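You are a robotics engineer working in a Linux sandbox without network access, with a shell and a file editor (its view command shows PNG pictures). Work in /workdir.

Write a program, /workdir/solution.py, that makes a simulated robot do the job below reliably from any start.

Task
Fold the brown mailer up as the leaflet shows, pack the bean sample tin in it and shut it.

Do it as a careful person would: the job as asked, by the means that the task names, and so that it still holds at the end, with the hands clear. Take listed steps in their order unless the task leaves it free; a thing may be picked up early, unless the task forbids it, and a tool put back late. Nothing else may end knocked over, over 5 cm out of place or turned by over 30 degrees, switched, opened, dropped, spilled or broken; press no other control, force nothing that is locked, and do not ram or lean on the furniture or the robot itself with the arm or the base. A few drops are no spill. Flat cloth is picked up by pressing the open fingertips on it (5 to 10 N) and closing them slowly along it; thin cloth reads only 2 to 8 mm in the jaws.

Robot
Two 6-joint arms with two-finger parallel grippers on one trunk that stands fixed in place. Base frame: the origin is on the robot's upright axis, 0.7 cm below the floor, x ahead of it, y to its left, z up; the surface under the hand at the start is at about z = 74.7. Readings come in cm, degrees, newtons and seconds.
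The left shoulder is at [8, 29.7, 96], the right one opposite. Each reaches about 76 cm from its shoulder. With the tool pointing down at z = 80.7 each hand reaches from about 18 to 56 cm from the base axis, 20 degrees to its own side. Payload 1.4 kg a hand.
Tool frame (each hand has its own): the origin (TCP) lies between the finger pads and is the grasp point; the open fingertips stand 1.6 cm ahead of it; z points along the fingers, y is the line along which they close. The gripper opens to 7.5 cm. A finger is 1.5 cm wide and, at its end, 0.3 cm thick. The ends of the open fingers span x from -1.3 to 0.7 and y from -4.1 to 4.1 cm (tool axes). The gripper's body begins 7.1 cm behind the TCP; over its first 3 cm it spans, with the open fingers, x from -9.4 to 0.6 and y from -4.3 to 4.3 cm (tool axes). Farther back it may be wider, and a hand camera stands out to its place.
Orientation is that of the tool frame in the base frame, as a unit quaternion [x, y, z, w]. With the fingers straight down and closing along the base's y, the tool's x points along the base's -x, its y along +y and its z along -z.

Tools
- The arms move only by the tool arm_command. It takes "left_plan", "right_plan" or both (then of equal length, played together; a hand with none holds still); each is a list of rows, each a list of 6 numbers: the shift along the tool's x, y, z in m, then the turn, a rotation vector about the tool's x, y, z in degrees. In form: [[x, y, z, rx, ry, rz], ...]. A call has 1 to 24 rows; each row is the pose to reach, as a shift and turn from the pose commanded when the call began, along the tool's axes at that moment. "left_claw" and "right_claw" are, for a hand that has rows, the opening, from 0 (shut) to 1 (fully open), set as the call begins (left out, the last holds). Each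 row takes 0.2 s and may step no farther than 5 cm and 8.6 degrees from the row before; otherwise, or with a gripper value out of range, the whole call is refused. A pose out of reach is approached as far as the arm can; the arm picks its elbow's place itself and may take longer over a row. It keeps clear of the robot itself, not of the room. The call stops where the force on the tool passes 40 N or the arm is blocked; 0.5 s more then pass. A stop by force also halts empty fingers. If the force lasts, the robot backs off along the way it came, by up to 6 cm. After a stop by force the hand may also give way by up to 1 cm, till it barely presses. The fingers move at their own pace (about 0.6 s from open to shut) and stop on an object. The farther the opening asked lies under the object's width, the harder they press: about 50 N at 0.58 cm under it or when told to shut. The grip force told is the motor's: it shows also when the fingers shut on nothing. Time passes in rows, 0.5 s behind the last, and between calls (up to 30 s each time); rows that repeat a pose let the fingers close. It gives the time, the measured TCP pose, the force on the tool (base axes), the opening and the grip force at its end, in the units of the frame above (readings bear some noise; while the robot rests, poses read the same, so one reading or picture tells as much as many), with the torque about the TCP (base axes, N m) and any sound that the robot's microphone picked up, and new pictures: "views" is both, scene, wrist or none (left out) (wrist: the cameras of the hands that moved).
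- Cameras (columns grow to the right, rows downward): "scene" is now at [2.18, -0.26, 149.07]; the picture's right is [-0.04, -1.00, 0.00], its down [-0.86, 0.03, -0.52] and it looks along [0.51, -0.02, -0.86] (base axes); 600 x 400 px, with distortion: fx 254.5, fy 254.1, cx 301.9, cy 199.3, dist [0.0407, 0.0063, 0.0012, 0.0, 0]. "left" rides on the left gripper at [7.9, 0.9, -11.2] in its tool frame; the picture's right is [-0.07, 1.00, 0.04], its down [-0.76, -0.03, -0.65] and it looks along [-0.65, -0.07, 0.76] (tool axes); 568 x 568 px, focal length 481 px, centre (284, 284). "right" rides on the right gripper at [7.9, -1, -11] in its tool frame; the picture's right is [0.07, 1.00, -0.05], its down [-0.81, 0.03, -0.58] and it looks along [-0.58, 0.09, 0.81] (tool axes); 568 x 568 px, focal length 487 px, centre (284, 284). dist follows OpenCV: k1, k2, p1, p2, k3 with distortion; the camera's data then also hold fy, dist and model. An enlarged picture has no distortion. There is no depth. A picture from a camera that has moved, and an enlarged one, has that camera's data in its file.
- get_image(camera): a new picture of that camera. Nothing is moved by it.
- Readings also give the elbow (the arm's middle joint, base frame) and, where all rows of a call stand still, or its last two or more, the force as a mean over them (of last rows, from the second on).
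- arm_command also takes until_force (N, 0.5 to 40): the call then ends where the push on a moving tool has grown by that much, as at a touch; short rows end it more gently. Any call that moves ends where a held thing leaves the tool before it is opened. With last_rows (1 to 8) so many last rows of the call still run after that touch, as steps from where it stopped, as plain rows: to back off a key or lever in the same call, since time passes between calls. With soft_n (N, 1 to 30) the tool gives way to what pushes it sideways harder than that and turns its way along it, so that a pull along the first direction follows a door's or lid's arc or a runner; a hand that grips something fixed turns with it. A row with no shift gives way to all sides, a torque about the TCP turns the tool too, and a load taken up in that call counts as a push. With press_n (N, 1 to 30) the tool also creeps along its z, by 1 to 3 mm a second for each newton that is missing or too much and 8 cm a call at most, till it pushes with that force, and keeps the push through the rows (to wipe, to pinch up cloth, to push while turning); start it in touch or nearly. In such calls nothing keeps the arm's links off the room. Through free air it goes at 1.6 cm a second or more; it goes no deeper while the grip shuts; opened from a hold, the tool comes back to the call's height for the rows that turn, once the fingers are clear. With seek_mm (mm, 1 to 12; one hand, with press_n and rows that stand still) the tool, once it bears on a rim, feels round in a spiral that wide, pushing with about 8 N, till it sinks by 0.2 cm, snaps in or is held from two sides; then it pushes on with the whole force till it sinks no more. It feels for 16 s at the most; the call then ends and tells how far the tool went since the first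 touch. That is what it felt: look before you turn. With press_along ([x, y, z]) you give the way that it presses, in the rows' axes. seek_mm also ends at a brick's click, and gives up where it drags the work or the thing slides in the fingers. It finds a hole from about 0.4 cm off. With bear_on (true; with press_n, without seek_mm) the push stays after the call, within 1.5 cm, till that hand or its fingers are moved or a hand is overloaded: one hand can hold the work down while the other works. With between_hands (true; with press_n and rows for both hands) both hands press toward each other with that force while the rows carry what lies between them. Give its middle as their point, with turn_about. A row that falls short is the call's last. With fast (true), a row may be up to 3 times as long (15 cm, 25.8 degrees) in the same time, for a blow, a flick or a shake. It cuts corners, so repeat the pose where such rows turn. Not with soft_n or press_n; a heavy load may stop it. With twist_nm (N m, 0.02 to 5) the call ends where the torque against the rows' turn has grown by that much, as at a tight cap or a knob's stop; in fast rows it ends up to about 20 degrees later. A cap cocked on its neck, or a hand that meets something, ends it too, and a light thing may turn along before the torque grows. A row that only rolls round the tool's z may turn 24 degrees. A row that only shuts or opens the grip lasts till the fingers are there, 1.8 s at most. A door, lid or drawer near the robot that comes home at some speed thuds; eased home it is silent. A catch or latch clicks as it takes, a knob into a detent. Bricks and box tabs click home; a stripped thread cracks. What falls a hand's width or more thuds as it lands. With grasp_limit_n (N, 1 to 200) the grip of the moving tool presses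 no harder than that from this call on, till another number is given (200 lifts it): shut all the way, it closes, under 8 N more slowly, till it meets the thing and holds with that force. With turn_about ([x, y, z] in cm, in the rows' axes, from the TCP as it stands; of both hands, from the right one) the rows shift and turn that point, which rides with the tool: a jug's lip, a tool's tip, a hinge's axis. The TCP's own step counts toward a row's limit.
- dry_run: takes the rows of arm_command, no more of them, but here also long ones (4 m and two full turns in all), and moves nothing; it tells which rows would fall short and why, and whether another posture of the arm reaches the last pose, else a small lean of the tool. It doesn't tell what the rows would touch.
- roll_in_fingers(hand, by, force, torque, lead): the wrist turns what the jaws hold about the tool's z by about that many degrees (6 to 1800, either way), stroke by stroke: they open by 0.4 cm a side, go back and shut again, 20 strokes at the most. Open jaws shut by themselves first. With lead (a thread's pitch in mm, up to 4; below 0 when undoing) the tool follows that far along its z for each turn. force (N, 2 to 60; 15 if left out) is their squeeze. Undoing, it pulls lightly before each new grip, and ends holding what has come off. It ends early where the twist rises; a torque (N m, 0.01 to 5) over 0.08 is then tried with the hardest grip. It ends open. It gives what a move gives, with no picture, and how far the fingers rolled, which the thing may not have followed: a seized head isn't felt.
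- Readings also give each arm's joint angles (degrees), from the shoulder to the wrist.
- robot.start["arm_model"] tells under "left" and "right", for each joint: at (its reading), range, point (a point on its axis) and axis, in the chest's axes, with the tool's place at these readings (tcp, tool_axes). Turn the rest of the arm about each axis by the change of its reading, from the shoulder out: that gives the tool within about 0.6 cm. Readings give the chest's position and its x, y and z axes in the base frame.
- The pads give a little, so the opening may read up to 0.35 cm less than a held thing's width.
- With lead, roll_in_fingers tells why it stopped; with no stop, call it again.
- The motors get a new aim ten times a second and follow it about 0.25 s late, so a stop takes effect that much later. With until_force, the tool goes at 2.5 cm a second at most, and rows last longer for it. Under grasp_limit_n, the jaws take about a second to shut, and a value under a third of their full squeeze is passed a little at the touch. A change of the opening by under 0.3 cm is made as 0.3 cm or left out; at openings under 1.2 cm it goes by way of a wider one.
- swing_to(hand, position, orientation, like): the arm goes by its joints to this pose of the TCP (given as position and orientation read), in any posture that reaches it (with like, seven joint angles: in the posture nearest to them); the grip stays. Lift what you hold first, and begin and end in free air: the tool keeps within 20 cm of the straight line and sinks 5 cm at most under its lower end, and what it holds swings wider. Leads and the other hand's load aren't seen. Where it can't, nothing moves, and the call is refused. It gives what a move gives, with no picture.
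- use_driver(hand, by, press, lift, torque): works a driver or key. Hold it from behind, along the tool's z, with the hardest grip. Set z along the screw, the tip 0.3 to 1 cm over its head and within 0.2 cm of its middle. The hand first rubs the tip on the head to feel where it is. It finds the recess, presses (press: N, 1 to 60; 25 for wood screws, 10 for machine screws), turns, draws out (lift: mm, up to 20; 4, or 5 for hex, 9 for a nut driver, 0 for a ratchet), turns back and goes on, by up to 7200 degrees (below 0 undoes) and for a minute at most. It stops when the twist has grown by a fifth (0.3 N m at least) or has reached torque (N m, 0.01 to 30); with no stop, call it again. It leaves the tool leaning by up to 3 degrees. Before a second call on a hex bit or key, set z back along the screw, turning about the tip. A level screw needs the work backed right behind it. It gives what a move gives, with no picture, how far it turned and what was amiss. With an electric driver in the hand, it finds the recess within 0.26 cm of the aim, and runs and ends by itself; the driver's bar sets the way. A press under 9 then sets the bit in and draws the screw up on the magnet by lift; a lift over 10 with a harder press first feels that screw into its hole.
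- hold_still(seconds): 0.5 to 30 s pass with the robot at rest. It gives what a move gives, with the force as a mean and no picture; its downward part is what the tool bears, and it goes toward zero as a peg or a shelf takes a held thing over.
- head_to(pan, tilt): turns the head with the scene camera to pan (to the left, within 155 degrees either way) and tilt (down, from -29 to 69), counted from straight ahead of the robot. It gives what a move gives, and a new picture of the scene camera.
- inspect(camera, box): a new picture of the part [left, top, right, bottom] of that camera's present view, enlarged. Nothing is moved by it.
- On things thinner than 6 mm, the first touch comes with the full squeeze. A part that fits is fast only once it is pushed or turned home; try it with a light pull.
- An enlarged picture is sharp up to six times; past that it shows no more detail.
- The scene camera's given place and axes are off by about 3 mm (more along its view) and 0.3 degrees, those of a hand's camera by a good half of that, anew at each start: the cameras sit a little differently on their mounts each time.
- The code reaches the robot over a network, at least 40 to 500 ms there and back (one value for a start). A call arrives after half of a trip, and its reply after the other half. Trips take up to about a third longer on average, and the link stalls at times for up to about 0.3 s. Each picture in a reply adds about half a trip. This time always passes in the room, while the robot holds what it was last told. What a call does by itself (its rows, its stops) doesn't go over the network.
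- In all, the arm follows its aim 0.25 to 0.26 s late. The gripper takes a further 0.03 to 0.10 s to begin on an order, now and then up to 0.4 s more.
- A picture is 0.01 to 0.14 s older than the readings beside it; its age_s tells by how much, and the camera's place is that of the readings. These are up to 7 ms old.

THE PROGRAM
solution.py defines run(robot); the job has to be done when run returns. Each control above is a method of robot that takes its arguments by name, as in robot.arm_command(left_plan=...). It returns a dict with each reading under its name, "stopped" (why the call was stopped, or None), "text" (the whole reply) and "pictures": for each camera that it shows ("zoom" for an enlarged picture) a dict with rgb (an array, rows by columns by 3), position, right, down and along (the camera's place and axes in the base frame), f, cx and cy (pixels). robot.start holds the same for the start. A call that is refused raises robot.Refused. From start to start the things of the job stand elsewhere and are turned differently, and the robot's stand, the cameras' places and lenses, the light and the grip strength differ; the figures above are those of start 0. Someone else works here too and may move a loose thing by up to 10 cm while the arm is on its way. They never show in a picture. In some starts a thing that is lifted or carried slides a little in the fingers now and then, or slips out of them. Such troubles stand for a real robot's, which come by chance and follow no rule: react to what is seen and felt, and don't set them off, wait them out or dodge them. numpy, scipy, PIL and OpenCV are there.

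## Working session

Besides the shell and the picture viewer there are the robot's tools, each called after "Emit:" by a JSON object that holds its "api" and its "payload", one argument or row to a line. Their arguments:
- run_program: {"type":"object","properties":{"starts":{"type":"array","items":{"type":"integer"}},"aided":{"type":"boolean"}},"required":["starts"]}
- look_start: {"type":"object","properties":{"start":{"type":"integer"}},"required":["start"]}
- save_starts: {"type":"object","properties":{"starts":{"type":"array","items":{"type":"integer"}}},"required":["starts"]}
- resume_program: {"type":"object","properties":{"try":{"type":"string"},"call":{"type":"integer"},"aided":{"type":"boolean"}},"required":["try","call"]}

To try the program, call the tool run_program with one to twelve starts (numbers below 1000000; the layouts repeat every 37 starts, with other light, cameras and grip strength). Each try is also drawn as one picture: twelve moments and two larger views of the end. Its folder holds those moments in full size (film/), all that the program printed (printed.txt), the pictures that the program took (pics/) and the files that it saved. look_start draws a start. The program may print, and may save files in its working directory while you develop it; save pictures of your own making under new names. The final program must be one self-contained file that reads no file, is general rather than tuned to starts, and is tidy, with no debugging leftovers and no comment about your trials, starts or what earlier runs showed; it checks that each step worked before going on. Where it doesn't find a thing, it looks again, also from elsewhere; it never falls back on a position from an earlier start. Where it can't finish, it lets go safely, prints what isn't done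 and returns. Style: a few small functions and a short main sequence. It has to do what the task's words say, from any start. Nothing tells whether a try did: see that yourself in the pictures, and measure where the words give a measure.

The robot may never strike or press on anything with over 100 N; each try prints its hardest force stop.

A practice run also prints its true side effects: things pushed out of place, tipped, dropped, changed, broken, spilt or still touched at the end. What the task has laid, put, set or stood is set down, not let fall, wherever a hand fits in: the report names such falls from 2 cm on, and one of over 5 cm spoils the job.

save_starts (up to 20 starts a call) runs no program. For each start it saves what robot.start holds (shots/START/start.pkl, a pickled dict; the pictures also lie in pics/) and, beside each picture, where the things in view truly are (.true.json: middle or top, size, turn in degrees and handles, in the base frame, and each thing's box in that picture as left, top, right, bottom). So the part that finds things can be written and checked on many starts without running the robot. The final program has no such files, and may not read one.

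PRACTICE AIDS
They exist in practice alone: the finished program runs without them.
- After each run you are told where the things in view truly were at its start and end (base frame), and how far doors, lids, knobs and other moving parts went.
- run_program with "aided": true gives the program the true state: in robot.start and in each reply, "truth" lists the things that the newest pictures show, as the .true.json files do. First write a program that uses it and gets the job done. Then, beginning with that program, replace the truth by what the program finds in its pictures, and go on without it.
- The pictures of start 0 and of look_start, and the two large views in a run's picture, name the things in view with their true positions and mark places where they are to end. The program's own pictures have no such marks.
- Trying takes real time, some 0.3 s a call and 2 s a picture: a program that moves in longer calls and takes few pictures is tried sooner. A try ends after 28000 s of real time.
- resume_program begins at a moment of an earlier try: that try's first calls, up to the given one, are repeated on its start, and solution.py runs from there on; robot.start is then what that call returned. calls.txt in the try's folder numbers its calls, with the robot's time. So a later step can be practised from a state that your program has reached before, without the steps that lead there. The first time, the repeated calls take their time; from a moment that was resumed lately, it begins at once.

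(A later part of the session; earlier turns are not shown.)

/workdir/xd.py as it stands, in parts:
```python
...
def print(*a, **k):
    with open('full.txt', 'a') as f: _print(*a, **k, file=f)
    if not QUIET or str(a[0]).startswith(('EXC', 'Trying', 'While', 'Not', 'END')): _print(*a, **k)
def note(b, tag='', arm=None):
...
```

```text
truly, at the end (base frame, cm): brown mailer middle [42.8, 2.1, 73.7], turned -88.0 degrees; bean sample tin middle [42.2, 2.7, 75.5], turned -88.0 degrees; brown mailer inside top [43.2, 2.1, 73.8], turned -88.0 degrees
truly, parts that move: brown mailer left back ear turns from 90 (shut) to 0 (open) degrees: 0 at the start, -5.7 to 166.1 on the way, 89.6 at the end; brown mailer left outer wall turns from 90 (shut) to 0 (open) degrees: 0 at the start, -0.1 to 90.5 on the way, 89.6 at the end; brown mailer back wall turns from 90 (shut) to 0 (open) degrees: -0 at the start, -0 to 138.9 on the way, 91 at the end; brown mailer left wall top turns from 90 (shut) to 0 (open) degrees: 0 at the start, -0.3 to 103.5 on the way, 93.4 at the end; brown mailer left inner wall turns from 90 (shut) to 0 (open) degrees: 0 at the start, 0 to 109.3 on the way, 86.4 at the end; brown mailer left lid wing turns from 90 (shut) to 0 (open) degrees: 0 at the start, 0 to 159.2 on the way, 88.5 at the end; brown mailer lid turns from 90 (shut) to 0 (open) degrees: -0 at the start, -21.3 to 88.9 on the way, 88.9 at the end; brown mailer front wall turns from 90 (shut) to 0 (open) degrees: 0 at the start, 0 to 92 on the way, 89.3 at the end
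END 2412s

start 6: the program ran to its end; ended at 1368 s after 464 calls; force stops 0; side effects: none; picture: runs/103_start6/film.png
truly, at the start (base frame, cm): brown mailer middle [45.3, -1.1, 73.2], turned -55.0 degrees; bean sample tin middle [64.2, -27.4, 74.8], turned 135.0 degrees; brown mailer inside top [45.6, -0.9, 73.4], turned -55.0 degrees; brown mailer left front ear middle [29.7, 4.4, 73.2], turned to -0.0 degrees (shut 90.0, open 0.0); brown mailer left wall top middle [35.3, 13.2, 73.2], turned to 0.0 degrees (shut 90.0, open 0.0); brown mailer left outer wall middle [37.3, 10.4, 73.2], turned to 0.0 degrees (shut 90.0, open 0.0); brown mailer left inner wall middle [33.3, 16.1, 73.2], turned to 0.0 degrees (shut 90.0, open 0.0); brown mailer right front ear middle [45.1, -17.7, 73.2], turned to -0.0 degrees (shut 90.0, open 0.0); brown mailer front wall middle [37.3, -6.7, 73.2], turned to 0.0 degrees (shut 90.0, open 0.0); brown mailer left back ear middle [45.5, 15.5, 73.2], turned to 0.0 degrees (shut 90.0, open 0.0); brown mailer right outer wall middle [53.3, -12.5, 73.2], turned to 0.0 degrees (shut 90.0, open 0.0); brown mailer right wall top middle [55.3, -15.4, 73.2], turned to 0.0 degrees (shut 90.0, open 0.0); brown mailer back wall middle [53.4, 4.5, 73.2], turned to -0.0 degrees (shut 90.0, open 0.0); brown mailer right inner wall middle [57.3, -18.2, 73.2], turned to 0.0 degrees (shut 90.0, open 0.0); brown mailer left lid wing middle [54.5, 20.0, 73.2], turned to 0.0 degrees (shut 90.0, open 0.0); brown mailer lid middle [61.2, 10.1, 73.2], turned to -0.0 degrees (shut 90.0, open 0.0)
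truly, at the end (base frame, cm): brown mailer middle [43.3, 2.5, 73.2], turned -93.0 degrees; bean sample tin middle [64.2, -27.4, 74.8], turned 135.0 degrees; brown mailer inside top [43.7, 2.5, 73.4], turned -93.0 degrees
truly, parts that move: brown mailer left front ear turns from 90 (shut) to 0 (open) degrees: -0 at the start, -0 to 69.2 on the way, 38.7 at the end; brown mailer left wall top turns from 90 (shut) to 0 (open) degrees: 0 at the start, -0.3 to 0.3 on the way, -0.3 at the end; brown mailer left outer wall turns from 90 (shut) to 0 (open) degrees: 0 at the start, -0.2 to 1.3 on the way, 0 at the end; brown mailer left inner wall turns from 90 (shut) to 0 (open) degrees: 0 at the start, 0 to 0.3 on the way, 0.3 at the end; brown mailer right front ear turns from 90 (shut) to 0 (open) degrees: -0 at the start, -0 to 1.2 on the way, 0.6 at the end; brown mailer front wall turns from 90 (shut) to 0 (open) degrees: 0 at the start, 0 to 72.7 on the way, 41 at the end; brown mailer left back ear turns from 90 (shut) to 0 (open) degrees: 0 at the start, 0 to 0.5 on the way, 0.4 at the end; brown mailer right outer wall turns from 90 (shut) to 0 (open) degrees: 0 at the start, 0 to 3.2 on the way, 0 at the end
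Trying to fold the back: the card is not in the left fingers
Trying to fold the back: the card is not in the left fingers
Trying to raise the front and back wall: could not fold the back
Trying to fold the back: the card is not in the left fingers
EXC Failed('could not raise the front and back wall') [('main', 2003), ('raise_walls', 1814), ('ensure', 1765)]
END 1321s

start 7: the program ran to its end; ended at 1685 s after 689 calls; force stops 0; side effects: none; picture: runs/103_start7/film.png
truly, at the start (base frame, cm): brown mailer middle [33.2, 15.4, 73.5], turned -83.0 degrees; bean sample tin middle [50.2, -12.4, 75.0], turned -62.0 degrees; brown mailer inside top [33.6, 15.5, 73.6], turned -83.0 degrees; brown mailer left outer wall middle [31.6, 29.3, 73.5], turned to 0.0 degrees (shut 90.0, open 0.0); brown mailer left back ear middle [41.2, 30.0, 73.5], turned to 0.0 degrees (shut 90.0, open 0.0); brown mailer left wall top middle [31.2, 32.8, 73.5], turned to 0.0 degrees (shut 90.0, open 0.0); brown mailer left inner wall middle [30.7, 36.2, 73.5], turned to 0.0 degrees (shut 90.0, open 0.0); brown mailer back wall middle [43.0, 16.6, 73.5], turned to -0.0 degrees (shut 90.0, open 0.0); brown mailer left front ear middle [22.0, 27.7, 73.5], turned to -0.0 degrees (shut 90.0, open 0.0); brown mailer left lid wing middle [51.3, 29.7, 73.5], turned to 0.0 degrees (shut 90.0, open 0.0); brown mailer front wall middle [23.5, 14.3, 73.5], turned to 0.0 degrees (shut 90.0, open 0.0); brown mailer lid middle [52.5, 17.7, 73.5], turned to -0.0 degrees (shut 90.0, open 0.0); brown mailer right back ear middle [44.4, 3.2, 73.5], turned to 0.0 degrees (shut 90.0, open 0.0); brown mailer right outer wall middle [34.9, 1.5, 73.5], turned to 0.0 degrees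 (shut 90.0, open 0.0); brown mailer tuck flap middle [61.7, 18.8, 73.5], turned to -0.0 degrees (shut 90.0, open 0.0); brown mailer right lid wing middle [54.1, 5.8, 73.5], turned to 0.0 degrees (shut 90.0, open 0.0)
truly, at the end (base frame, cm): brown mailer middle [41.0, -1.2, 73.5], turned -90.0 degrees; bean sample tin middle [40.5, -0.5, 75.3], turned 91.0 degrees; brown mailer inside top [41.4, -1.2, 73.6], turned -90.0 degrees
truly, parts that move: brown mailer left outer wall turns from 90 (shut) to 0 (open) degrees: 0 at the start, 0 to 90.5 on the way, 89.6 at the end; brown mailer left back ear turns from 90 (shut) to 0 (open) degrees: 0 at the start, -5.5 to 171.8 on the way, 89.6 at the end; brown mailer left wall top turns from 90 (shut) to 0 (open) degrees: 0 at the start, -0.4 to 104.1 on the way, 91.2 at the end; brown mailer left inner wall turns from 90 (shut) to 0 (open) degrees: 0 at the start, 0 to 109.6 on the way, 88.1 at the end; brown mailer back wall turns from 90 (shut) to 0 (open) degrees: -0 at the start, -0 to 139.1 on the way, 90.8 at the end; brown mailer left front ear turns from 90 (shut) to 0 (open) degrees: -0 at the start, -0 to 168.3 on the way, 89.6 at the end; brown mailer left lid wing turns from 90 (shut) to 0 (open) degrees: 0 at the start, 0 to 160.6 on the way, 89 at the end; brown mailer front wall turns from 90 (shut) to 0 (open) degrees: 0 at the start, 0 to 92 on the way, 89.4 at the end
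END 2236s

start 9: the program ran to its end; ended at 1624 s after 568 calls; force stops 0; side effects: none; picture: runs/103_start9/film.png
truly, at the start (base frame, cm): brown mailer middle [30.9, 15.1, 73.2], turned -64.0 degrees; bean sample tin middle [65.7, 2.9, 74.8], turned 35.0 degrees; brown mailer inside top [31.3, 15.3, 73.4], turned -64.0 degrees; brown mailer left outer wall middle [24.8, 27.7, 73.2], turned to 0.0 degrees (shut 90.0, open 0.0); brown mailer left back ear middle [33.7, 31.5, 73.2], turned to 0.0 degrees (shut 90.0, open 0.0); brown mailer left wall top middle [23.2, 30.8, 73.2], turned to 0.0 degrees (shut 90.0, open 0.0); brown mailer left inner wall middle [21.7, 33.9, 73.2], turned to 0.0 degrees (shut 90.0, open 0.0); brown mailer back wall middle [39.7, 19.4, 73.2], turned to -0.0 degrees (shut 90.0, open 0.0); brown mailer left lid wing middle [43.2, 34.5, 73.2], turned to 0.0 degrees (shut 90.0, open 0.0); brown mailer front wall middle [22.1, 10.8, 73.2], turned to 0.0 degrees (shut 90.0, open 0.0); brown mailer lid middle [48.4, 23.6, 73.2], turned to -0.0 degrees (shut 90.0, open 0.0); brown mailer right back ear middle [45.5, 7.2, 73.2], turned to 0.0 degrees (shut 90.0, open 0.0); brown mailer right outer wall middle [37.0, 2.5, 73.2], turned to 0.0 degrees (shut 90.0, open 0.0); brown mailer tuck flap middle [56.7, 27.7, 73.2], turned to -0.0 degrees (shut 90.0, open 0.0); brown mailer right lid wing middle [53.8, 12.9, 73.2], turned to 0.0 degrees (shut 90.0, open 0.0); brown mailer right front ear middle [28.1, -1.2, 73.2], turned to -0.0 degrees (shut 90.0, open 0.0)
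truly, at the end (base frame, cm): brown mailer middle [42.0, 2.6, 73.2], turned -88.0 degrees; bean sample tin middle [57.0, -21.5, 74.8], turned 35.0 degrees; brown mailer inside top [42.4, 2.6, 73.4], turned -88.0 degrees
truly, parts that move: brown mailer left outer wall turns from 90 (shut) to 0 (open) degrees: 0 at the start, -0.2 to 90.5 on the way, 51.4 at the end; brown mailer left back ear turns from 90 (shut) to 0 (open) degrees: 0 at the start, -5.6 to 167.4 on the way, 90 at the end; brown mailer left wall top turns from 90 (shut) to 0 (open) degrees: 0 at the start, -0.3 to 105.5 on the way, 58.6 at the end; brown mailer left inner wall turns from 90 (shut) to 0 (open) degrees: 0 at the start, 0 to 11.2 on the way, 1.2 at the end; brown mailer back wall turns from 90 (shut) to 0 (open) degrees: -0 at the start, -0 to 138.9 on the way, 87.9 at the end; brown mailer left lid wing turns from 90 (shut) to 0 (open) degrees: 0 at the start, 0 to 0.1 on the way, 0.1 at the end; brown mailer front wall turns from 90 (shut) to 0 (open) degrees: 0 at the start, 0 to 92 on the way, 89.8 at the end; brown mailer lid turns from 90 (shut) to 0 (open) degrees: -0 at the start, -20.2 to 12.3 on the way, -7.3 at the end
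Trying to lock the left wall: the left fingers slid off the card
Trying to lock the left wall: the left fingers slid off the card
EXC KeyError('dev stop at lock the left wall') [('main', 2003), ('fold_sides', 1864), ('ensure', 1756), ('begin', 1956)]
END 2145s

start 10: the program ran to its end; ended at 277 s after 148 calls; force stops 0; side effects: none; picture: runs/103_start10/film.png
truly, at the start (base frame, cm): brown mailer middle [43.0, 7.8, 73.7], turned -48.0 degrees; bean sample tin middle [70.7, 3.5, 75.3], turned 148.0 degrees; brown mailer inside top [43.3, 8.1, 73.9], turned -48.0 degrees; brown mailer left wall top middle [31.2, 20.8, 73.7], turned to 0.0 degrees (shut 90.0, open 0.0); brown mailer left inner wall middle [28.9, 23.3, 73.7], turned to 0.0 degrees (shut 90.0, open 0.0); brown mailer left outer wall middle [33.6, 18.2, 73.7], turned to 0.0 degrees (shut 90.0, open 0.0); brown mailer left back ear middle [41.1, 24.3, 73.7], turned to 0.0 degrees (shut 90.0, open 0.0); brown mailer left front ear middle [26.8, 11.3, 73.7], turned to -0.0 degrees (shut 90.0, open 0.0); brown mailer front wall middle [35.8, 1.3, 73.7], turned to 0.0 degrees (shut 90.0, open 0.0); brown mailer left lid wing middle [49.4, 30.0, 73.7], turned to 0.0 degrees (shut 90.0, open 0.0); brown mailer right front ear middle [44.9, -8.6, 73.7], turned to -0.0 degrees (shut 90.0, open 0.0); brown mailer back wall middle [50.3, 14.4, 73.7], turned to -0.0 degrees (shut 90.0, open 0.0); brown mailer lid middle [57.4, 20.9, 73.7], turned to -0.0 degrees (shut 90.0, open 0.0); brown mailer right outer wall middle [52.4, -2.5, 73.7], turned to 0.0 degrees (shut 90.0, open 0.0); brown mailer right wall top middle [54.7, -5.1, 73.7], turned to 0.0 degrees (shut 90.0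, open 0.0); brown mailer right inner wall middle [57.1, -7.6, 73.7], turned to 0.0 degrees (shut 90.0, open 0.0)
truly, at the end (base frame, cm): brown mailer middle [43.0, 7.8, 73.7], turned -48.0 degrees; bean sample tin middle [60.5, -19.9, 75.3], turned 158.0 degrees; brown mailer inside top [43.3, 8.1, 73.9], turned -48.0 degrees; leaflet middle [62.0, 55.2, 86.9], turned -37.0 degrees
truly, parts that move: brown mailer left wall top turns from 90 (shut) to 0 (open) degrees: 0 at the start, 0 to 0 on the way, 0 at the end; brown mailer left inner wall turns from 90 (shut) to 0 (open) degrees: 0 at the start, 0 to 0 on the way, 0 at the end; brown mailer left outer wall turns from 90 (shut) to 0 (open) degrees: 0 at the start, 0 to 0 on the way, 0 at the end; brown mailer left back ear turns from 90 (shut) to 0 (open) degrees: 0 at the start, 0 to 0 on the way, 0 at the end; brown mailer left front ear turns from 90 (shut) to 0 (open) degrees: -0 at the start, -0 to -0 on the way, -0 at the end; brown mailer front wall turns from 90 (shut) to 0 (open) degrees: 0 at the start, 0 to 0 on the way, 0 at the end; brown mailer left lid wing turns from 90 (shut) to 0 (open) degrees: 0 at the start, 0 to 0 on the way, 0 at the end; brown mailer right front ear turns from 90 (shut) to 0 (open) degrees: -0 at the start, -0 to -0 on the way, -0 at the end
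Trying to slide the tin aside: the left hand was stopped on its way
While letting go: the left hand was stopped on its way
While letting go: the left hand was stopped on its way
While letting go: the left hand was stopped on its way
Trying to turn the mailer to face the robot: the left hand was stopped on its way
While letting go: the left hand was stopped on its way
While letting go: the left hand was stopped on its way
While letting go: the left hand was stopped on its way
Trying to turn the mailer to face the robot: the left hand was stopped on its way
While letting go: the left hand was stopped on its way
While letting go: the left hand was stopped on its way
While letting go: the left hand was stopped on its way
Trying to turn the mailer to face the robot: the left hand was stopped on its way
While letting go: the left hand was stopped on its way
While letting go: the left hand was stopped on its way
While letting go: the left hand was stopped on its way
Trying to turn the mailer to face the robot: the left hand was stopped on its way
While letting go: the left hand was stopped on its way
While letting go: the left hand was stopped on its way
While letting go: the left hand was stopped on its way
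Trying to turn the mailer to face the robot: the left hand was stopped on its way
While letting go: the left hand was stopped on its way
While letting go: the left hand was stopped on its way
While letting go: the left hand was stopped on its way
Trying to turn the mailer to face the robot: the left hand was stopped on its way
While letting go: the left hand was stopped on its way
While letting go: the left hand was stopped on its way
While letting go: the left hand was stopped on its way
EXC Failed('the left hand was stopped on its way') [('main', 2003), ('make_room', 1803), ('calibrate', 909), ('travel', 815)]
END 190s

start 11: the program ran to its end; ended at 1552 s after 599 calls; force stops 0; side effects: none; picture: runs/103_start11/film.png
truly, at the start (base frame, cm): brown mailer middle [29.8, 6.3, 74.2], turned -39.0 degrees; bean sample tin middle [62.7, 9.0, 75.8], turned 149.0 degrees; brown mailer inside top [30.1, 6.6, 74.4], turned -39.0 degrees; brown mailer left lid wing middle [32.8, 29.1, 74.2], turned to 0.0 degrees (shut 90.0, open 0.0); brown mailer front wall middle [23.7, -1.3, 74.2], turned to 0.0 degrees (shut 90.0, open 0.0); brown mailer lid middle [42.1, 21.4, 74.2], turned to -0.0 degrees (shut 90.0, open 0.0); brown mailer right front ear middle [34.2, -9.7, 74.2], turned to -0.0 degrees (shut 90.0, open 0.0); brown mailer tuck flap middle [47.9, 28.6, 74.2], turned to -0.0 degrees (shut 90.0, open 0.0); brown mailer left back ear middle [25.5, 22.3, 74.2], turned to 0.0 degrees (shut 90.0, open 0.0); brown mailer right outer wall middle [40.7, -2.5, 74.2], turned to 0.0 degrees (shut 90.0, open 0.0); brown mailer back wall middle [36.0, 13.9, 74.2], turned to -0.0 degrees (shut 90.0, open 0.0); brown mailer right wall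 top middle [43.4, -4.7, 74.2], turned to 0.0 degrees (shut 90.0, open 0.0); brown mailer right inner wall middle [46.1, -6.9, 74.2], turned to 0.0 degrees (shut 90.0, open 0.0); brown mailer right lid wing middle [51.5, 13.9, 74.2], turned to 0.0 degrees (shut 90.0, open 0.0); brown mailer left outer wall middle [19.0, 15.1, 74.2], turned to 0.0 degrees (shut 90.0, open 0.0); brown mailer right back ear middle [46.4, 5.3, 74.2], turned to 0.0 degrees (shut 90.0, open 0.0)
truly, at the end (base frame, cm): brown mailer middle [42.5, 3.4, 74.2], turned -89.0 degrees; bean sample tin middle [58.5, -20.8, 75.8], turned 153.0 degrees; brown mailer inside top [42.9, 3.4, 74.4], turned -89.0 degrees
truly, parts that move: brown mailer left lid wing turns from 90 (shut) to 0 (open) degrees: 0 at the start, 0 to 0.1 on the way, 0.1 at the end; brown mailer front wall turns from 90 (shut) to 0 (open) degrees: 0 at the start, 0 to 92 on the way, 89.8 at the end; brown mailer lid turns from 90 (shut) to 0 (open) degrees: -0 at the start, -22.3 to 12.3 on the way, -8.1 at the end; brown mailer right front ear turns from 90 (shut) to 0 (open) degrees: -0 at the start, -0 to 170.9 on the way, 89.6 at the end; brown mailer tuck flap turns from 90 (shut) to 0 (open) degrees: -0 at the start, -0 to -0 on the way, -0 at the end; brown mailer left back ear turns from 90 (shut) to 0 (open) degrees: 0 at the start, -6 to 172 on the way, 90.1 at the end; brown mailer right outer wall turns from 90 (shut) to 0 (open) degrees: 0 at the start, 0 to 90.6 on the way, 89.6 at the end; brown mailer back wall turns from 90 (shut) to 0 (open) degrees: -0 at the start, -0 to 139.2 on the way, 87.8 at the end
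Trying to lock the left wall: the left fingers slid off the card
Trying to lock the left wall: the left fingers slid off the card
EXC KeyError('dev stop at lock the left wall') [('main', 2003), ('fold_sides', 1864), ('ensure', 1756), ('begin', 1956)]
END 2050s

start 14: the program ran to its end; ended at 1515 s after 606 calls; force stops 0; side effects: none; picture: runs/103_start14/film.png
truly, at the start (base frame, cm): brown mailer middle [33.2, 5.3, 74.8], turned -52.0 degrees; bean sample tin middle [58.8, -2.2, 76.4], turned 129.0 degrees; brown mailer inside top [33.5, 5.5, 75.0], turned -52.0 degrees; brown mailer right front ear middle [33.7, -11.3, 74.8], turned to -0.0 degrees (shut 90.0, open 0.0); brown mailer left back ear middle [32.6, 21.8, 74.8], turned to 0.0 degrees (shut 90.0, open 0.0); brown mailer left lid wing middle [41.3, 26.8, 74.8], turned to 0.0 degrees (shut 90.0, open 0.0); brown mailer left outer wall middle [24.6, 16.4, 74.8], turned to 0.0 degrees (shut 90.0, open 0.0); brown mailer right outer wall middle [41.7, -5.8, 74.8], turned to 0.0 degrees (shut 90.0, open 0.0); brown mailer front wall middle [25.4, -0.7, 74.8], turned to 0.0 degrees (shut 90.0, open 0.0); brown mailer left wall top middle [22.5, 19.1, 74.8], turned to 0.0 degrees (shut 90.0, open 0.0); brown mailer back wall middle [40.9, 11.2, 74.8], turned to -0.0 degrees (shut 90.0, open 0.0); brown mailer right wall top middle [43.8, -8.6, 74.8], turned to 0.0 degrees (shut 90.0, open 0.0); brown mailer left inner wall middle [20.4, 21.8, 74.8], turned to 0.0 degrees (shut 90.0, open 0.0); brown mailer right inner wall middle [45.9, -11.3, 74.8], turned to 0.0 degrees (shut 90.0, open 0.0); brown mailer lid middle [48.6, 17.1, 74.8], turned to -0.0 degrees (shut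 90.0, open 0.0); brown mailer left front ear middle [17.3, 10.0, 74.8], turned to -0.0 degrees (shut 90.0, open 0.0)
truly, at the end (base frame, cm): brown mailer middle [41.1, 4.7, 74.8], turned -86.0 degrees; bean sample tin middle [66.0, -19.3, 76.4], turned 120.0 degrees; brown mailer inside top [41.5, 4.8, 75.0], turned -86.0 degrees
truly, parts that move: brown mailer right front ear turns from 90 (shut) to 0 (open) degrees: -0 at the start, -0.1 to 162.8 on the way, 89.6 at the end; brown mailer left back ear turns from 90 (shut) to 0 (open) degrees: 0 at the start, -5.8 to 165.2 on the way, 89.7 at the end; brown mailer left lid wing turns from 90 (shut) to 0 (open) degrees: 0 at the start, 0 to 0.1 on the way, 0.1 at the end; brown mailer left outer wall turns from 90 (shut) to 0 (open) degrees: 0 at the start, 0 to 90.4 on the way, 51 at the end; brown mailer right outer wall turns from 90 (shut) to 0 (open) degrees: 0 at the start, 0 to 90.4 on the way, 89.6 at the end; brown mailer front wall turns from 90 (shut) to 0 (open) degrees: 0 at the start, 0 to 92 on the way, 89.8 at the end; brown mailer left wall top turns from 90 (shut) to 0 (open) degrees: 0 at the start, -0.3 to 109.9 on the way, 60.4 at the end; brown mailer back wall turns from 90 (shut) to 0 (open) degrees: -0 at the start, -0 to 138.8 on the way, 89 at the end
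Trying to lock the left wall: the left fingers slid off the card
Trying to lock the left wall: the left fingers slid off the card
EXC KeyError('dev stop at lock the left wall') [('main', 2003), ('fold_sides', 1864), ('ensure', 1756), ('begin', 1956)]
END 2101s

start 15: the program ran to its end; ended at 1581 s after 578 calls; force stops 0; side effects: none; picture: runs/103_start15/film.png
truly, at the start (base frame, cm): brown mailer middle [42.0, 17.8, 74.9], turned -93.0 degrees; bean sample tin middle [52.7, -18.1, 76.4], turned 7.0 degrees; brown mailer inside top [42.4, 17.8, 75.0], turned -93.0 degrees; brown mailer front wall middle [32.2, 18.4, 74.9], turned to 0.0 degrees (shut 90.0, open 0.0); brown mailer left front ear middle [33.1, 31.8, 74.9], turned to -0.0 degrees (shut 90.0, open 0.0); brown mailer left outer wall middle [42.7, 31.8, 74.9], turned to 0.0 degrees (shut 90.0, open 0.0); brown mailer left wall top middle [42.9, 35.3, 74.9], turned to 0.0 degrees (shut 90.0, open 0.0); brown mailer right front ear middle [31.6, 4.9, 74.9], turned to -0.0 degrees (shut 90.0, open 0.0); brown mailer back wall middle [51.8, 17.3, 74.9], turned to -0.0 degrees (shut 90.0, open 0.0); brown mailer right outer wall middle [41.3, 3.9, 74.9], turned to 0.0 degrees (shut 90.0, open 0.0); brown mailer left inner wall middle [43.1, 38.7, 74.9], turned to 0.0 degrees (shut 90.0, open 0.0); brown mailer left back ear middle [52.4, 30.8, 74.9], turned to 0.0 degrees (shut 90.0, open 0.0); brown mailer right wall top middle [41.1, 0.4, 74.9], turned to 0.0 degrees (shut 90.0, open 0.0); brown mailer right back ear middle [50.9, 3.9, 74.9], turned to 0.0 degrees (shut 90.0, open 0.0); brown mailer right inner wall middle [40.9, -3.0, 74.9], turned to 0.0 degrees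 (shut 90.0, open 0.0); brown mailer lid middle [61.4, 16.8, 74.9], turned to -0.0 degrees (shut 90.0, open 0.0)
truly, at the end (base frame, cm): brown mailer middle [41.1, 2.2, 74.9], turned -87.0 degrees; brown mailer inside top [41.5, 2.3, 75.0], turned -87.0 degrees
truly, parts that move: brown mailer front wall turns from 90 (shut) to 0 (open) degrees: 0 at the start, 0 to 92 on the way, 89.6 at the end; brown mailer left front ear turns from 90 (shut) to 0 (open) degrees: -0 at the start, -0 to 166.4 on the way, 89.8 at the end; brown mailer left outer wall turns from 90 (shut) to 0 (open) degrees: 0 at the start, 0 to 90.5 on the way, 51.4 at the end; brown mailer left wall top turns from 90 (shut) to 0 (open) degrees: 0 at the start, -0.3 to 111.1 on the way, 60.5 at the end; brown mailer right front ear turns from 90 (shut) to 0 (open) degrees: -0 at the start, -0 to 166.3 on the way, 89.6 at the end; brown mailer back wall turns from 90 (shut) to 0 (open) degrees: -0 at the start, -0 to 139.3 on the way, 89 at the end; brown mailer right outer wall turns from 90 (shut) to 0 (open) degrees: 0 at the start, 0 to 90.7 on the way, 89.6 at the end; brown mailer left inner wall turns from 90 (shut) to 0 (open) degrees: 0 at the start, 0 to 11.2 on the way, 1.3 at the end
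Trying to lock the left wall: the left fingers slid off the card
Trying to lock the left wall: the left fingers slid off the card
EXC KeyError('dev stop at lock the left wall') [('main', 2003), ('fold_sides', 1864), ('ensure', 1756), ('begin', 1956)]
END 2076s

start 16: the program ran to its end; ended at 1832 s after 737 calls; force stops 0; side effects: none; picture: runs/103_start16/film.png
truly, at the start (base frame, cm): brown mailer middle [29.7, 18.2, 74.1], turned -30.0 degrees; bean sample tin middle [66.8, 13.7, 75.7], turned 26.0 degrees; brown mailer inside top [29.9, 18.5, 74.3], turned -30.0 degrees; brown mailer left back ear middle [22.8, 33.3, 74.1], turned to 0.0 degrees (shut 90.0, open 0.0); brown mailer left outer wall middle [17.6, 25.1, 74.1], turned to 0.0 degrees (shut 90.0, open 0.0); brown mailer back wall middle [34.6, 26.7, 74.1], turned to -0.0 degrees (shut 90.0, open 0.0); brown mailer left lid wing middle [29.0, 41.2, 74.1], turned to 0.0 degrees (shut 90.0, open 0.0); brown mailer lid middle [39.4, 35.0, 74.1], turned to -0.0 degrees (shut 90.0, open 0.0); brown mailer front wall middle [24.8, 9.7, 74.1], turned to 0.0 degrees (shut 90.0, open 0.0); brown mailer tuck flap middle [44.0, 43.1, 74.1], turned to -0.0 degrees (shut 90.0, open 0.0); brown mailer right back ear middle [46.2, 19.8, 74.1], turned to 0.0 degrees (shut 90.0, open 0.0); brown mailer right lid wing middle [49.9, 29.1, 74.1], turned to 0.0 degrees (shut 90.0, open 0.0); brown mailer right outer wall middle [41.8, 11.2, 74.1], turned to 0.0 degrees (shut 90.0, open 0.0); brown mailer right wall top middle [44.9, 9.4, 74.1], turned to 0.0 degrees (shut 90.0, open 0.0); brown mailer right front ear middle [36.6, 3.0, 74.1], turned to -0.0 degrees (shut 90.0, open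 0.0); brown mailer right inner wall middle [47.8, 7.7, 74.1], turned to 0.0 degrees (shut 90.0, open 0.0)
truly, at the end (base frame, cm): brown mailer middle [42.1, 9.2, 74.1], turned -87.0 degrees; bean sample tin middle [41.8, 9.5, 76.0], turned 94.0 degrees; brown mailer inside top [42.5, 9.2, 74.3], turned -87.0 degrees
truly, parts that move: brown mailer left back ear turns from 90 (shut) to 0 (open) degrees: 0 at the start, -5.6 to 166.1 on the way, 89.6 at the end; brown mailer left outer wall turns from 90 (shut) to 0 (open) degrees: 0 at the start, -0.1 to 90.5 on the way, 89.6 at the end; brown mailer back wall turns from 90 (shut) to 0 (open) degrees: -0 at the start, -0 to 139 on the way, 90 at the end; brown mailer left lid wing turns from 90 (shut) to 0 (open) degrees: 0 at the start, 0 to 169.2 on the way, 110.8 at the end; brown mailer lid turns from 90 (shut) to 0 (open) degrees: -0 at the start, -23.5 to 86.3 on the way, 84.3 at the end; brown mailer front wall turns from 90 (shut) to 0 (open) degrees: 0 at the start, 0 to 92 on the way, 89.5 at the end; brown mailer tuck flap turns from 90 (shut) to 0 (open) degrees: -0 at the start, -0 to 114.2 on the way, 94.5 at the end; brown mailer right back ear turns from 90 (shut) to 0 (open) degrees: 0 at the start, -1.3 to 164.3 on the way, 89.6 at the end
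END 2323s

start 19: the program ran to its end; ended at 1524 s after 615 calls; force stops 1, the hardest at 40 N; side effects: none; picture: runs/103_start19/film.png
truly, at the start (base frame, cm): brown mailer middle [32.3, 12.7, 74.6], turned -45.0 degrees; bean sample tin middle [65.0, 18.4, 76.1], turned 39.0 degrees; brown mailer inside top [32.6, 13.0, 74.7], turned -45.0 degrees; brown mailer right front ear middle [35.0, -3.7, 74.6], turned to -0.0 degrees (shut 90.0, open 0.0); brown mailer front wall middle [25.4, 5.8, 74.6], turned to 0.0 degrees (shut 90.0, open 0.0); brown mailer right outer wall middle [42.2, 2.8, 74.6], turned to 0.0 degrees (shut 90.0, open 0.0); brown mailer left back ear middle [29.6, 29.1, 74.6], turned to 0.0 degrees (shut 90.0, open 0.0); brown mailer right wall top middle [44.6, 0.3, 74.6], turned to 0.0 degrees (shut 90.0, open 0.0); brown mailer left lid wing middle [37.7, 35.1, 74.6], turned to 0.0 degrees (shut 90.0, open 0.0); brown mailer left outer wall middle [22.4, 22.6, 74.6], turned to 0.0 degrees (shut 90.0, open 0.0); brown mailer left wall top middle [20.0, 25.1, 74.6], turned to 0.0 degrees (shut 90.0, open 0.0); brown mailer right inner wall middle [47.1, -2.1, 74.6], turned to 0.0 degrees (shut 90.0, open 0.0); brown mailer left inner wall middle [17.5, 27.5, 74.6], turned to 0.0 degrees (shut 90.0, open 0.0); brown mailer back wall middle [39.2, 19.6, 74.6], turned to -0.0 degrees (shut 90.0, open 0.0); brown mailer lid middle [46.1, 26.4, 74.6], turned to -0.0 degrees (shut 90.0, open 0.0); brown mailer right back ear middle [48.7, 10.0, 74.6], turned to 0.0 degrees (shut 90.0, open 0.0)
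truly, at the end (base frame, cm): brown mailer middle [43.1, 2.2, 74.6], turned -85.0 degrees; bean sample tin middle [62.2, -21.2, 76.1], turned 29.0 degrees; brown mailer inside top [43.5, 2.3, 74.7], turned -85.0 degrees; leaflet middle [51.6, 54.8, 87.7], turned -39.0 degrees
truly, parts that move: brown mailer right front ear turns from 90 (shut) to 0 (open) degrees: -0 at the start, -0.2 to 164.7 on the way, 89.6 at the end; brown mailer front wall turns from 90 (shut) to 0 (open) degrees: 0 at the start, 0 to 92 on the way, 90.2 at the end; brown mailer right outer wall turns from 90 (shut) to 0 (open) degrees: 0 at the start, 0 to 90.4 on the way, 89.6 at the end; brown mailer left back ear turns from 90 (shut) to 0 (open) degrees: 0 at the start, -5.1 to 172 on the way, 93.7 at the end; brown mailer right wall top turns from 90 (shut) to 0 (open) degrees: 0 at the start, 0 to 114.9 on the way, 91 at the end; brown mailer left lid wing turns from 90 (shut) to 0 (open) degrees: 0 at the start, 0 to 0.1 on the way, 0.1 at the end; brown mailer left outer wall turns from 90 (shut) to 0 (open) degrees: 0 at the start, -0.2 to 4.8 on the way, 0.2 at the end; brown mailer left wall top turns from 90 (shut) to 0 (open) degrees: 0 at the start, -0.3 to 3.9 on the way, 1 at the end
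Trying to lock the right wall: the right hand was stopped
Trying to lock the right wall: the right fingers slid off the card
EXC KeyError('dev stop at lock the right wall') [('main', 2003), ('fold_sides', 1863), ('ensure', 1756), ('begin', 1956)]
END 1888s
```

```bash
cd /workdir && sed -i "s/('EXC', 'Trying', 'While', 'Not', 'END')/('EXC', 'Not', 'END')/" xd.py && for s in 9 11 14 15 5; do echo "=== $s"; VI=1 ./ft 103 $s 'lock the left' 'pack the' | sed -n '/roll/,$p' | head -22; done
```

```text
=== 9
## 506 roll 1938s
 516 up l tip [-12.1 -2.1 7.6] err [.3 -.1 .2] m31 MOVED [-.1 -.1 .1 .1] tilt 1 Louter=90 
 517 push l tip [-11.5 -2.6 7.3] err [.3 -.6 -.1] m31 MOVED [-.1 -.1 .1 .1] tilt 1 Ltop=10 Linner=7 
 518 push l tip [-10.9 -2.5 7] err [.3 -.5 -.2] m31 Ltop=23 Linner=11 
 519 push l tip [-10.2 -2.6 6.3] err [.2 -.6 -.4] m32 Ltop=48 
 520 push l tip [-10 -2.5 5.5] err [.1 -.5 -.6] m34 Ltop=75 
 524 out l tip [-14.1 -2.4 4.8] err [.4 -.4 0] m34 Louter=54 Ltop=106 Linner=5 LbackE=86 LfrontE=89 
 525 creased l tip [-16.9 -1.9 6.5] err [-.1 .1 0] m35 Louter=49 Ltop=59 Linner=2 
 530 push l tip [-8.8 -1.3 6.3] err [.1 -.3 .1] m34 Louter=90 Ltop=63 LbackE=90 
 531 push l tip [-8.4 -1.4 5.8] err [.2 -.4 -.3] m39 Ltop=78 
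 532 push l tip [-8.4 -2.3 4.7] err [-.1 -1.3 -1.1] m47 Louter=88 Ltop=98 Linner=6 
Trying to lock the left wall: the left fingers slid off the card
 LOOK 17 moved [-.1 0 .3] Louter=51 Ltop=59 Linner=1 | vision [0 .1 -.3] LbackE 100/90 LfrontE 96/90
## 542 lock the left wall 2060s
## 542 hold the side 2060s
 546 pinched .86 r tip [10.4 -1 2.6] err [-.1 .3 .1] m67 
 547 side .86 r tip [10.5 -1.1 2.6] err [0 .2 .1] m67 
 LOOK 18 moved [0 .1 .2] | vision [0 .1 .1] LbackE 100/90 LfrontE 96/90
## 548 roll 2079s
 555 push l tip [-8.8 -1.4 6.5] err [.1 -.4 .3] m34 Louter=90 
 556 push l tip [-8.3 -1.4 6] err [.2 -.4 -.2] m38 Ltop=76 
 557 push l tip [-8.4 -2.1 4.7] err [-.1 -1.1 -1.1] m46 Louter=88 Ltop=98 Linner=6 
=== 11
## 537 roll 1869s
 547 up l tip [-12.2 -2 7.6] err [.2 0 .2] m37 MOVED [-.1 .1 .2 .1] tilt 1 Louter=90 
 548 push l tip [-11.4 -2.6 7.3] err [.3 -.6 -.1] m37 MOVED [-.1 .1 .1 .1] tilt 1 Ltop=13 Linner=10 
 549 push l tip [-10.8 -2.6 7] err [.4 -.6 -.3] m37 Ltop=29 
 550 push l tip [-10.3 -2.6 6.2] err [.2 -.6 -.5] m38 Ltop=52 
 551 push l tip [-10.1 -2.5 5.5] err [0 -.5 -.7] m40 Ltop=79 
 555 out l tip [-13.9 -2.7 5.1] err [.5 -.7 .3] m40 Louter=61 Ltop=104 Linner=3 LbackE=87 
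 556 creased l tip [-16.9 -1.9 6.5] err [0 .1 0] m42 Louter=51 Ltop=58 
 561 push l tip [-9 -1 6.4] err [0 0 .2] m40 Louter=90 Ltop=62 LbackE=90 
 562 push l tip [-8.4 -1 6] err [.1 0 -.2] m44 Ltop=77 
 563 push l tip [-8.2 -2.1 4.5] err [.1 -1.1 -1.3] m51 Ltop=98 Linner=7 
Trying to lock the left wall: the left fingers slid off the card
 LOOK 17 moved [-.1 0 .2] Louter=51 Ltop=58 Linner=1 | vision [0 .1 -.2] 
## 573 lock the left wall 1977s
## 573 hold the side 1977s
 577 pinched .86 r tip [10.5 -1.4 2.4] err [0 -.1 -.1] m64 
 578 side .86 r tip [10.4 -1.6 2.3] err [-.1 -.3 -.2] m64 
 LOOK 18 moved [0 0 .1] | vision [0 0 -.1] 
## 579 roll 1993s
 586 push l tip [-8.9 -1.1 6.6] err [.1 -.1 .4] m40 Louter=90 
 587 push l tip [-8.4 -1.1 6] err [.2 -.1 -.2] m44 Ltop=77 
 588 push l tip [-8.2 -2.2 4.6] err [.1 -1.2 -1.2] m51 Ltop=98 Linner=7 
=== 14
## 544 roll 1910s
 554 up l tip [-12.4 -2.2 7.5] err [.1 -.2 .1] m27 Louter=90 
 555 push l tip [-11.4 -2.7 7.4] err [.4 -.7 0] m27 Ltop=11 Linner=8 
 556 push l tip [-10.6 -2.7 7.3] err [.6 -.7 0] m27 Ltop=24 Linner=12 
 557 push l tip [-9.9 -2.7 6.7] err [.5 -.7 -0] m28 Ltop=45 
 558 push l tip [-9.9 -2.7 5.7] err [.3 -.7 -.4] m30 Ltop=75 
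 562 out l tip [-14.5 -2.7 4.6] err [0 -.7 -.1] m31 Louter=45 Ltop=110 Linner=5 LbackE=85 
 563 creased l tip [-16.7 -1.9 6.5] err [.1 .1 0] m32 Ltop=60 Linner=2 
 568 push l tip [-8.8 -1.3 6.3] err [.2 -.3 .1] m30 Louter=90 Ltop=64 LbackE=90 
 569 push l tip [-8.3 -1.4 5.9] err [.3 -.4 -.3] m35 Ltop=79 
 570 push l tip [-8.3 -2.2 4.8] err [-.1 -1.2 -.9] m43 Louter=87 Ltop=97 Linner=6 
Trying to lock the left wall: the left fingers slid off the card
 LOOK 18 moved [0 0 -.4] back=89 Louter=50 Ltop=60 Linner=1 | vision [0 0 -.1] 
## 580 lock the left wall 2021s
## 580 hold the side 2021s
 584 pinched .86 r tip [10.2 -1.1 2.5] err [-.3 .2 0] m63 MOVED [0 .4 0 -.1] 
 585 side .86 r tip [10.3 -1.1 2.6] err [-.2 .2 .1] m63 MOVED [0 .4 0 -.1] 
 LOOK 19 moved [0 .4 -.1] | vision [0 0 .1] 
## 586 roll 2041s
 593 push l tip [-8.8 -1.3 6.3] err [.2 -.3 .1] m30 Louter=90 Ltop=64 
 594 push l tip [-8.3 -1.4 5.9] err [.3 -.4 -.3] m35 front=90 Ltop=79 
 595 push l tip [-8.3 -2.2 4.8] err [-.1 -1.2 -1] m43 Louter=87 Ltop=97 Linner=6 
=== 15
## 516 roll 1877s
 526 up l tip [-12.2 -2.1 7.5] err [.1 -.1 .1] m26 MOVED [-.1 0 .1 .2] tilt 1 Louter=90 
 527 push l tip [-11.6 -2.4 7.1] err [.2 -.4 -.2] m26 Ltop=11 Linner=8 
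 528 push l tip [-11 -2.4 7.1] err [.2 -.4 -.2] m27 Ltop=24 Linner=11 
 529 push l tip [-10.3 -2.4 6.4] err [.2 -.4 -.3] m28 Ltop=48 
 530 push l tip [-10 -2.4 5.7] err [.1 -.4 -.5] m30 Ltop=73 
 534 out l tip [-15.1 -2.4 4.3] err [-.7 -.4 -.5] m30 Louter=42 Ltop=111 Linner=5 LbackE=84 LfrontE=89 
 535 creased l tip [-16.9 -1.9 6.5] err [-.1 .1 -0] m32 Louter=48 Ltop=60 Linner=2 
 540 push l tip [-8.9 -1.3 6.1] err [.1 -.3 -.1] m30 Louter=90 Ltop=66 LbackE=90 
 541 push l tip [-8.4 -1.4 5.7] err [.2 -.4 -.5] m35 Ltop=81 
 542 push l tip [-8.5 -2.1 4.7] err [-.3 -1.1 -1.1] m44 Louter=88 Ltop=98 Linner=6 
Trying to lock the left wall: the left fingers slid off the card
 LOOK 18 moved [-.1 0 .2] back=89 Louter=51 Ltop=60 Linner=1 | vision [0 0 .1] 
## 552 lock the left wall 1993s
## 552 hold the side 1993s
 556 pinched .86 r tip [10.4 -1.3 2.6] err [-.1 0 .1] m63 
 557 side .86 r tip [10.3 -1.4 2.4] err [-.2 -.1 -.1] m63 
 LOOK 19 moved [0 .1 -.1] | vision [0 -.1 .1] 
## 558 roll 2013s
 565 push l tip [-9 -1.2 6] err [0 -.2 -.2] m29 Louter=90 Ltop=67 
 566 push l tip [-8.5 -1.3 5.7] err [.1 -.3 -.5] m35 Ltop=81 
 567 push l tip [-8.5 -2.1 4.7] err [-.3 -1.1 -1.1] m43 Louter=88 Ltop=98 Linner=6 
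=== 5
## 518 roll 1820s
 528 up l tip [-12.3 -1.8 7.7] err [.1 .2 .3] m36 Louter=90 
 529 push l tip [-11.4 -2.5 7.3] err [.4 -.5 -.1] m36 Ltop=12 Linner=9 
 530 push l tip [-10.7 -2.5 7.1] err [.5 -.5 -.1] m37 Ltop=25 
 531 push l tip [-10 -2.5 6.5] err [.4 -.5 -.2] m37 Ltop=48 
 532 push l tip [-9.8 -2.5 5.8] err [.3 -.5 -.4] m39 Ltop=70 
 536 out l tip [-13.4 -2.4 5.1] err [1 -.4 .3] m40 Louter=57 Ltop=104 Linner=6 LbackE=86 LfrontE=89 
 537 creased l tip [-16.9 -1.8 6.7] err [0 .2 .2] m41 Louter=49 Ltop=58 Linner=2 
 542 push l tip [-8.9 -1 6.7] err [.1 0 .5] m40 Louter=90 LbackE=90 
 543 push l tip [-8.4 -1 6.2] err [.2 0 .1] m45 Ltop=73 
 544 push l tip [-8.2 -1.9 4.7] err [.1 -.9 -1] m52 Ltop=96 Linner=6 
 545 push l tip [-8.6 -1.6 3] err [.6 -1.1 -.5] m60 Linner=31 
 546 around l tip [-8.7 1.6 1.4] err [1.1 -.9 -.4] m43 Linner=47 
 547 shut .88 l tip [-10.4 1.8 1.5] err [.1 -.7 -.3] m42 Ltop=71 Linner=109 
 >> heard: click, click
 549 cycle 1.07 89.9 88.7 90.1 90.7 88.6 clicks 4
 553 off 2.98 89.9 ?88.8 89.6 90.7 88.6 clicks 4
 LOOK 17 moved [0 -.1 -.2] back=89 Ltop=91 Linner=89 | vision [0 .1 -0] 
## 563 pack the tin 1959s
```

```bash
cd /workdir && for s in 19 2; do echo "=== $s"; VI=1 ./ft 103 $s 'hold the ears' 'pack the' | head -52; done
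```

```text
=== 19
## 501 hold the ears 1482s
 506 notch l tip [-5 5.7 7.2] err [.7 0 1.3] m23 front=92 LbackE=100 
 507 notch l tip [-5.1 2.6 5.7] err [.6 -1.5 -.3] m22 back=81 
 508 notch l tip [-5.4 1.3 5] err [.3 -1.3 -.7] m22 back=92 LbackE=93 
 509 notch l tip [-5.4 1.5 4.9] err [.3 .3 -.2] m21 
 510 notch l tip [-5.5 -.2 4.3] err [-.1 .1 -.2] m20 back=90 
 511 notch l tip [-5.5 -.1 4.2] err [0 .2 -.2] m20 
 512 notch l tip [-5.6 0 4.4] err [-.1 .3 -0] m20 
 513 notch l tip [-5.5 -.2 4.1] err [-.1 .1 -.3] m20 
 516 alone l tip [-5.3 -.3 4.2] err [.1 .1 -.2] m20 back=89 
 LOOK 12 moved [.1 -.1 .3] | vision [-.1 .1 -.1] RbackE 95/87
 plan lid [.2 .1 0 0] [(30, 60, -120), (30, 60, -120), (30, 60, -120), (30, 60, -120)]
 527 top r tip [1 11.3 17.2] err [0 -.1 .1] m66 lid=-22 LbackE=96 LfrontE=95 
 LOOK 13 moved [.1 -.1 .1] lid=-8 | vision [-.1 .1 -.1] RbackE 95/87 LfrontE 90/96
## 531 roll 1624s
 541 up r tip [12.3 -2 7.4] err [-.1 0 0] m42 Router=90 RbackE=90 
 542 push r tip [11.4 -2.4 7.4] err [-.3 -.4 .1] m41 Rtop=12 Rinner=9 
 543 push r tip [10.6 -2.4 7.2] err [-.6 -.4 0] m42 Rtop=27 Rinner=12 
 544 push r tip [9.9 -2.4 6.6] err [-.6 -.4 -.1] m43 Rtop=49 
 545 push r tip [9.7 -2.4 5.9] err [-.4 -.4 -.3] m45 Rtop=67 
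 549 out r tip [16 -2.7 3.8] err [1.5 -.7 -1] m45 Router=35 Rtop=115 Rinner=4 RbackE=84 
 550 creased r tip [16.8 -1.9 6.5] err [-.1 .1 -0] m46 Router=43 Rtop=62 Rinner=2 
 555 push r tip [8.9 -1.1 6.4] err [-.1 -.1 .2] m45 Router=90 RbackE=90 
 556 push r tip [8.4 -1.1 6] err [-.1 -.1 -.2] m50 Rtop=70 Rinner=11 
 557 push r tip [8.2 -1.3 5.7] err [0 -.3 -.1] m58 Rtop=74 Rinner=19 
 558 push r tip [8.5 -1.2 3.1] err [-.7 -.7 -.4] m66 front=91 back=87 Rtop=81 Rinner=49 
 559 around r tip [8.8 2.2 2] err [-1 -.3 .2] m48 Rtop=98 
 560 shut .87 r tip [10.3 2.9 2.3] err [-.2 .4 .5] m46 MOVED [.2 .2 0 1] Rtop=69 Rinner=111 LfrontE=99 
 >> heard: click, click
 >> stopped in row 1 (right hand): the force on the tool passed its limit at 40 N (the readings are from after the stop); the commanded pose is now the measured one
Trying to lock the right wall: the right hand was stopped
 LOOK 14 moved [.2 .1 1.4] back=88 Rtop=91 Rinner=88 LbackE=94 LfrontE=92 | vision [-.1 .2 -.4] Router 95/90 Rtop 24/91 Rinner 0/88 RbackE 95/90
## 572 lock the right wall 1736s
## 572 hold the ears 1736s
## 572 hold the front 1736s
 575 around r tip [6.8 -6.7 3.1] err [0 0 .1] m58 
 576 pinched .23 r tip [6.7 -6.6 3.1] err [0 .1 .1] m58 front=90 
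 577 upright r tip [6.7 -6.8 3] err [-.1 -.1 -0] m58 
 LOOK 15 moved [.1 -.2 .2] | vision [-.1 .1 -.2] Router 95/90 Rtop 24/91 Rinner 0/88 RbackE 95/90
 582 notch l tip [-6 1.1 5.1] err [-.1 -.7 -.2] m20 front=91 back=89 
 583 notch l tip [-5.9 1 5.1] err [0 -.6 -.2] m20 back=91 LbackE=97 
 584 notch l tip [-5.9 1 5] err [0 -.4 -.1] m20 
 585 notch l tip [-5.8 1 5] err [.1 -.2 -.1] m20 
 586 notch l tip [-5.8 -.2 4.4] err [0 .1 -0] m19 LbackE=94 
 587 notch l tip [-5.7 -.2 4.3] err [0 .2 -.1] m19 
 588 notch l tip [-5.8 .1 4.4] err [-.1 .5 0] m19 
 589 notch l tip [-5.7 -.1 4.2] err [0 .3 -.2] m19 
 592 alone l tip [-5.7 -.1 4.3] err [0 .3 -.2] m19 
 LOOK 16 moved [.1 -.1 .2] | vision [0 .1 -.2] Router 95/90 Rtop 24/91 Rinner 0/88 RbackE 84/90 RfrontE 108/90
## 595 roll 1839s
 604 up r tip [11.3 -2.1 7.2] err [0 -.1 -.1] m43 LbackE=98 LfrontE=96 
 605 push r tip [10.8 -3.2 7.4] err [-1.2 -1.2 0] m43 
=== 2
## 493 hold the ears 1504s
 497 notch l tip [-5.3 5.2 6.9] err [.7 -.3 1] m41 front=92 back=60 LbackE=100 
 498 notch l tip [-5.5 2.6 5.6] err [.5 -1.4 -.4] m41 back=83 
 499 notch l tip [-5.7 1.7 5] err [.3 -.9 -.7] m41 back=92 LbackE=96 
 500 notch l tip [-5.6 1.7 4.9] err [.4 .5 -.2] m41 
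 501 notch l tip [-5.7 -.3 4.2] err [.2 .1 -.2] m41 back=90 
 502 notch l tip [-5.7 -.2 4.2] err [.2 .2 -.2] m41 
 503 notch l tip [-5.8 -.1 4.3] err [.1 .3 -.1] m41 
 504 notch l tip [-5.7 -.3 4.1] err [.2 .1 -.3] m41 
 507 alone l tip [-5.7 -.3 4.2] err [.2 .1 -.2] m41 
 LOOK 13 moved [0 .2 -.1] | vision [0 0 .1] RbackE 96/88
 plan lid [.1 .1 .1 .1] [(75, 60, -60), (75, 60, -60), (75, 60, -60), (75, 60, -60)]
 519 top r tip [1 11.2 17.1] err [0 0 -0] m24 lid=-25 LfrontE=92 
 LOOK 14 moved [0 0 0] lid=-10 | vision [0 0 -0] RbackE 96/88 LbackE 93/98
## 523 roll 1650s
 533 up r tip [12.3 -2.4 7.4] err [0 -.4 0] m38 Router=89 LbackE=99 
 534 push r tip [11.7 -2.4 7.2] err [-.1 -.4 -.2] m39 Rtop=11 Rinner=8 
 535 push r tip [10.9 -2 7.3] err [-.3 0 .1] m40 Rtop=22 Rinner=12 
 536 push r tip [10.1 -2.1 6.7] err [-.3 -.1 -0] m43 Rtop=46 
 537 push r tip [9.9 -2.1 5.9] err [-.2 -.1 -.2] m47 Rtop=67 
 541 out r tip [16.6 -2.7 3.4] err [2.1 -.7 -1.4] m46 Router=25 Rtop=116 Rinner=7 
 542 creased r tip [17.3 -2 6.2] err [.5 0 -.3] m44 Router=46 Rtop=60 Rinner=2 
 547 push r tip [9 -.4 6.9] err [0 .6 .7] m46 Router=90 
 548 push r tip [8.5 -.4 6.4] err [-.1 .6 .2] m55 Rtop=69 Rinner=8 
 549 push r tip [8.5 -.6 5.7] err [.3 .4 -.1] m67 Rtop=73 Rinner=20 
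 550 push r tip [9 -.5 3.5] err [-.2 0 0] m60 back=88 Rinner=56 
 551 around r tip [9 1.8 1.5] err [-.8 -.7 -.3] m54 front=91 Rtop=90 
 552 shut .86 r tip [10.6 2.4 1.7] err [.1 -.1 -.1] m55 MOVED [.2 .2 -.1 1] back=88 Rtop=71 Rinner=109 LfrontE=96 
 >> heard: click, click
 554 cycle 1.06 91.2 87.5 89.9 90.1 89.2 clicks 2
 558 off 2.97 91.2 87.8 89.6 90.2 89.1 clicks 2
 LOOK 15 moved [.2 .3 1.1] Rtop=90 Rinner=89 LbackE=93 LfrontE=89 | vision [0 0 -.1] 
## 563 lock the left wall 1758s
## 563 left outer 1758s
## 563 hold the side 1758s
 568 pinched .86 r tip [10.5 -.8 2.8] err [0 .5 .3] m56 MOVED [.1 .2 .1 -.6] tilt 1 front=90 
 569 side .86 r tip [10.4 -1.2 2.6] err [-.1 .1 .1] m56 MOVED [.2 .1 .1 -.8] tilt 1 
 LOOK 16 moved [.2 .1 -.8] | vision [.1 -.1 0] 
 >> the left forearm leant on something, up to 10 N
 >> stopped in row 24 (left hand): the arm was blocked; the commanded pose is now the measured one
Trying to left outer: the left hand was stopped on its way
 LOOK 17 moved [2.6 2 1.8] | vision [-.1 -.1 .2] 
 LOOK 18 moved [.1 .1 -.2] | vision [-.1 -.1 .4] 
## 585 left outer 1818s
## 585 hold the side 1818s
## 585 turn the mailer to face the robot 1818s
 drag [41 10 74.5 -90] [-14 0 .3] [10.5 0 6.5] 24
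Trying to turn the mailer to face the robot: the fingers did not land on what they were to slide
 LOOK 19 moved [.1 .1 -.4] | vision [-.1 -.1 .4] 
## 599 turn the mailer to face the robot 1849s
 drag [41 10 74.5 -90] [-14 0 .3] [10.5 0 6.5] 24
Trying to turn the mailer to face the robot: the fingers did not land on what they were to slide
```

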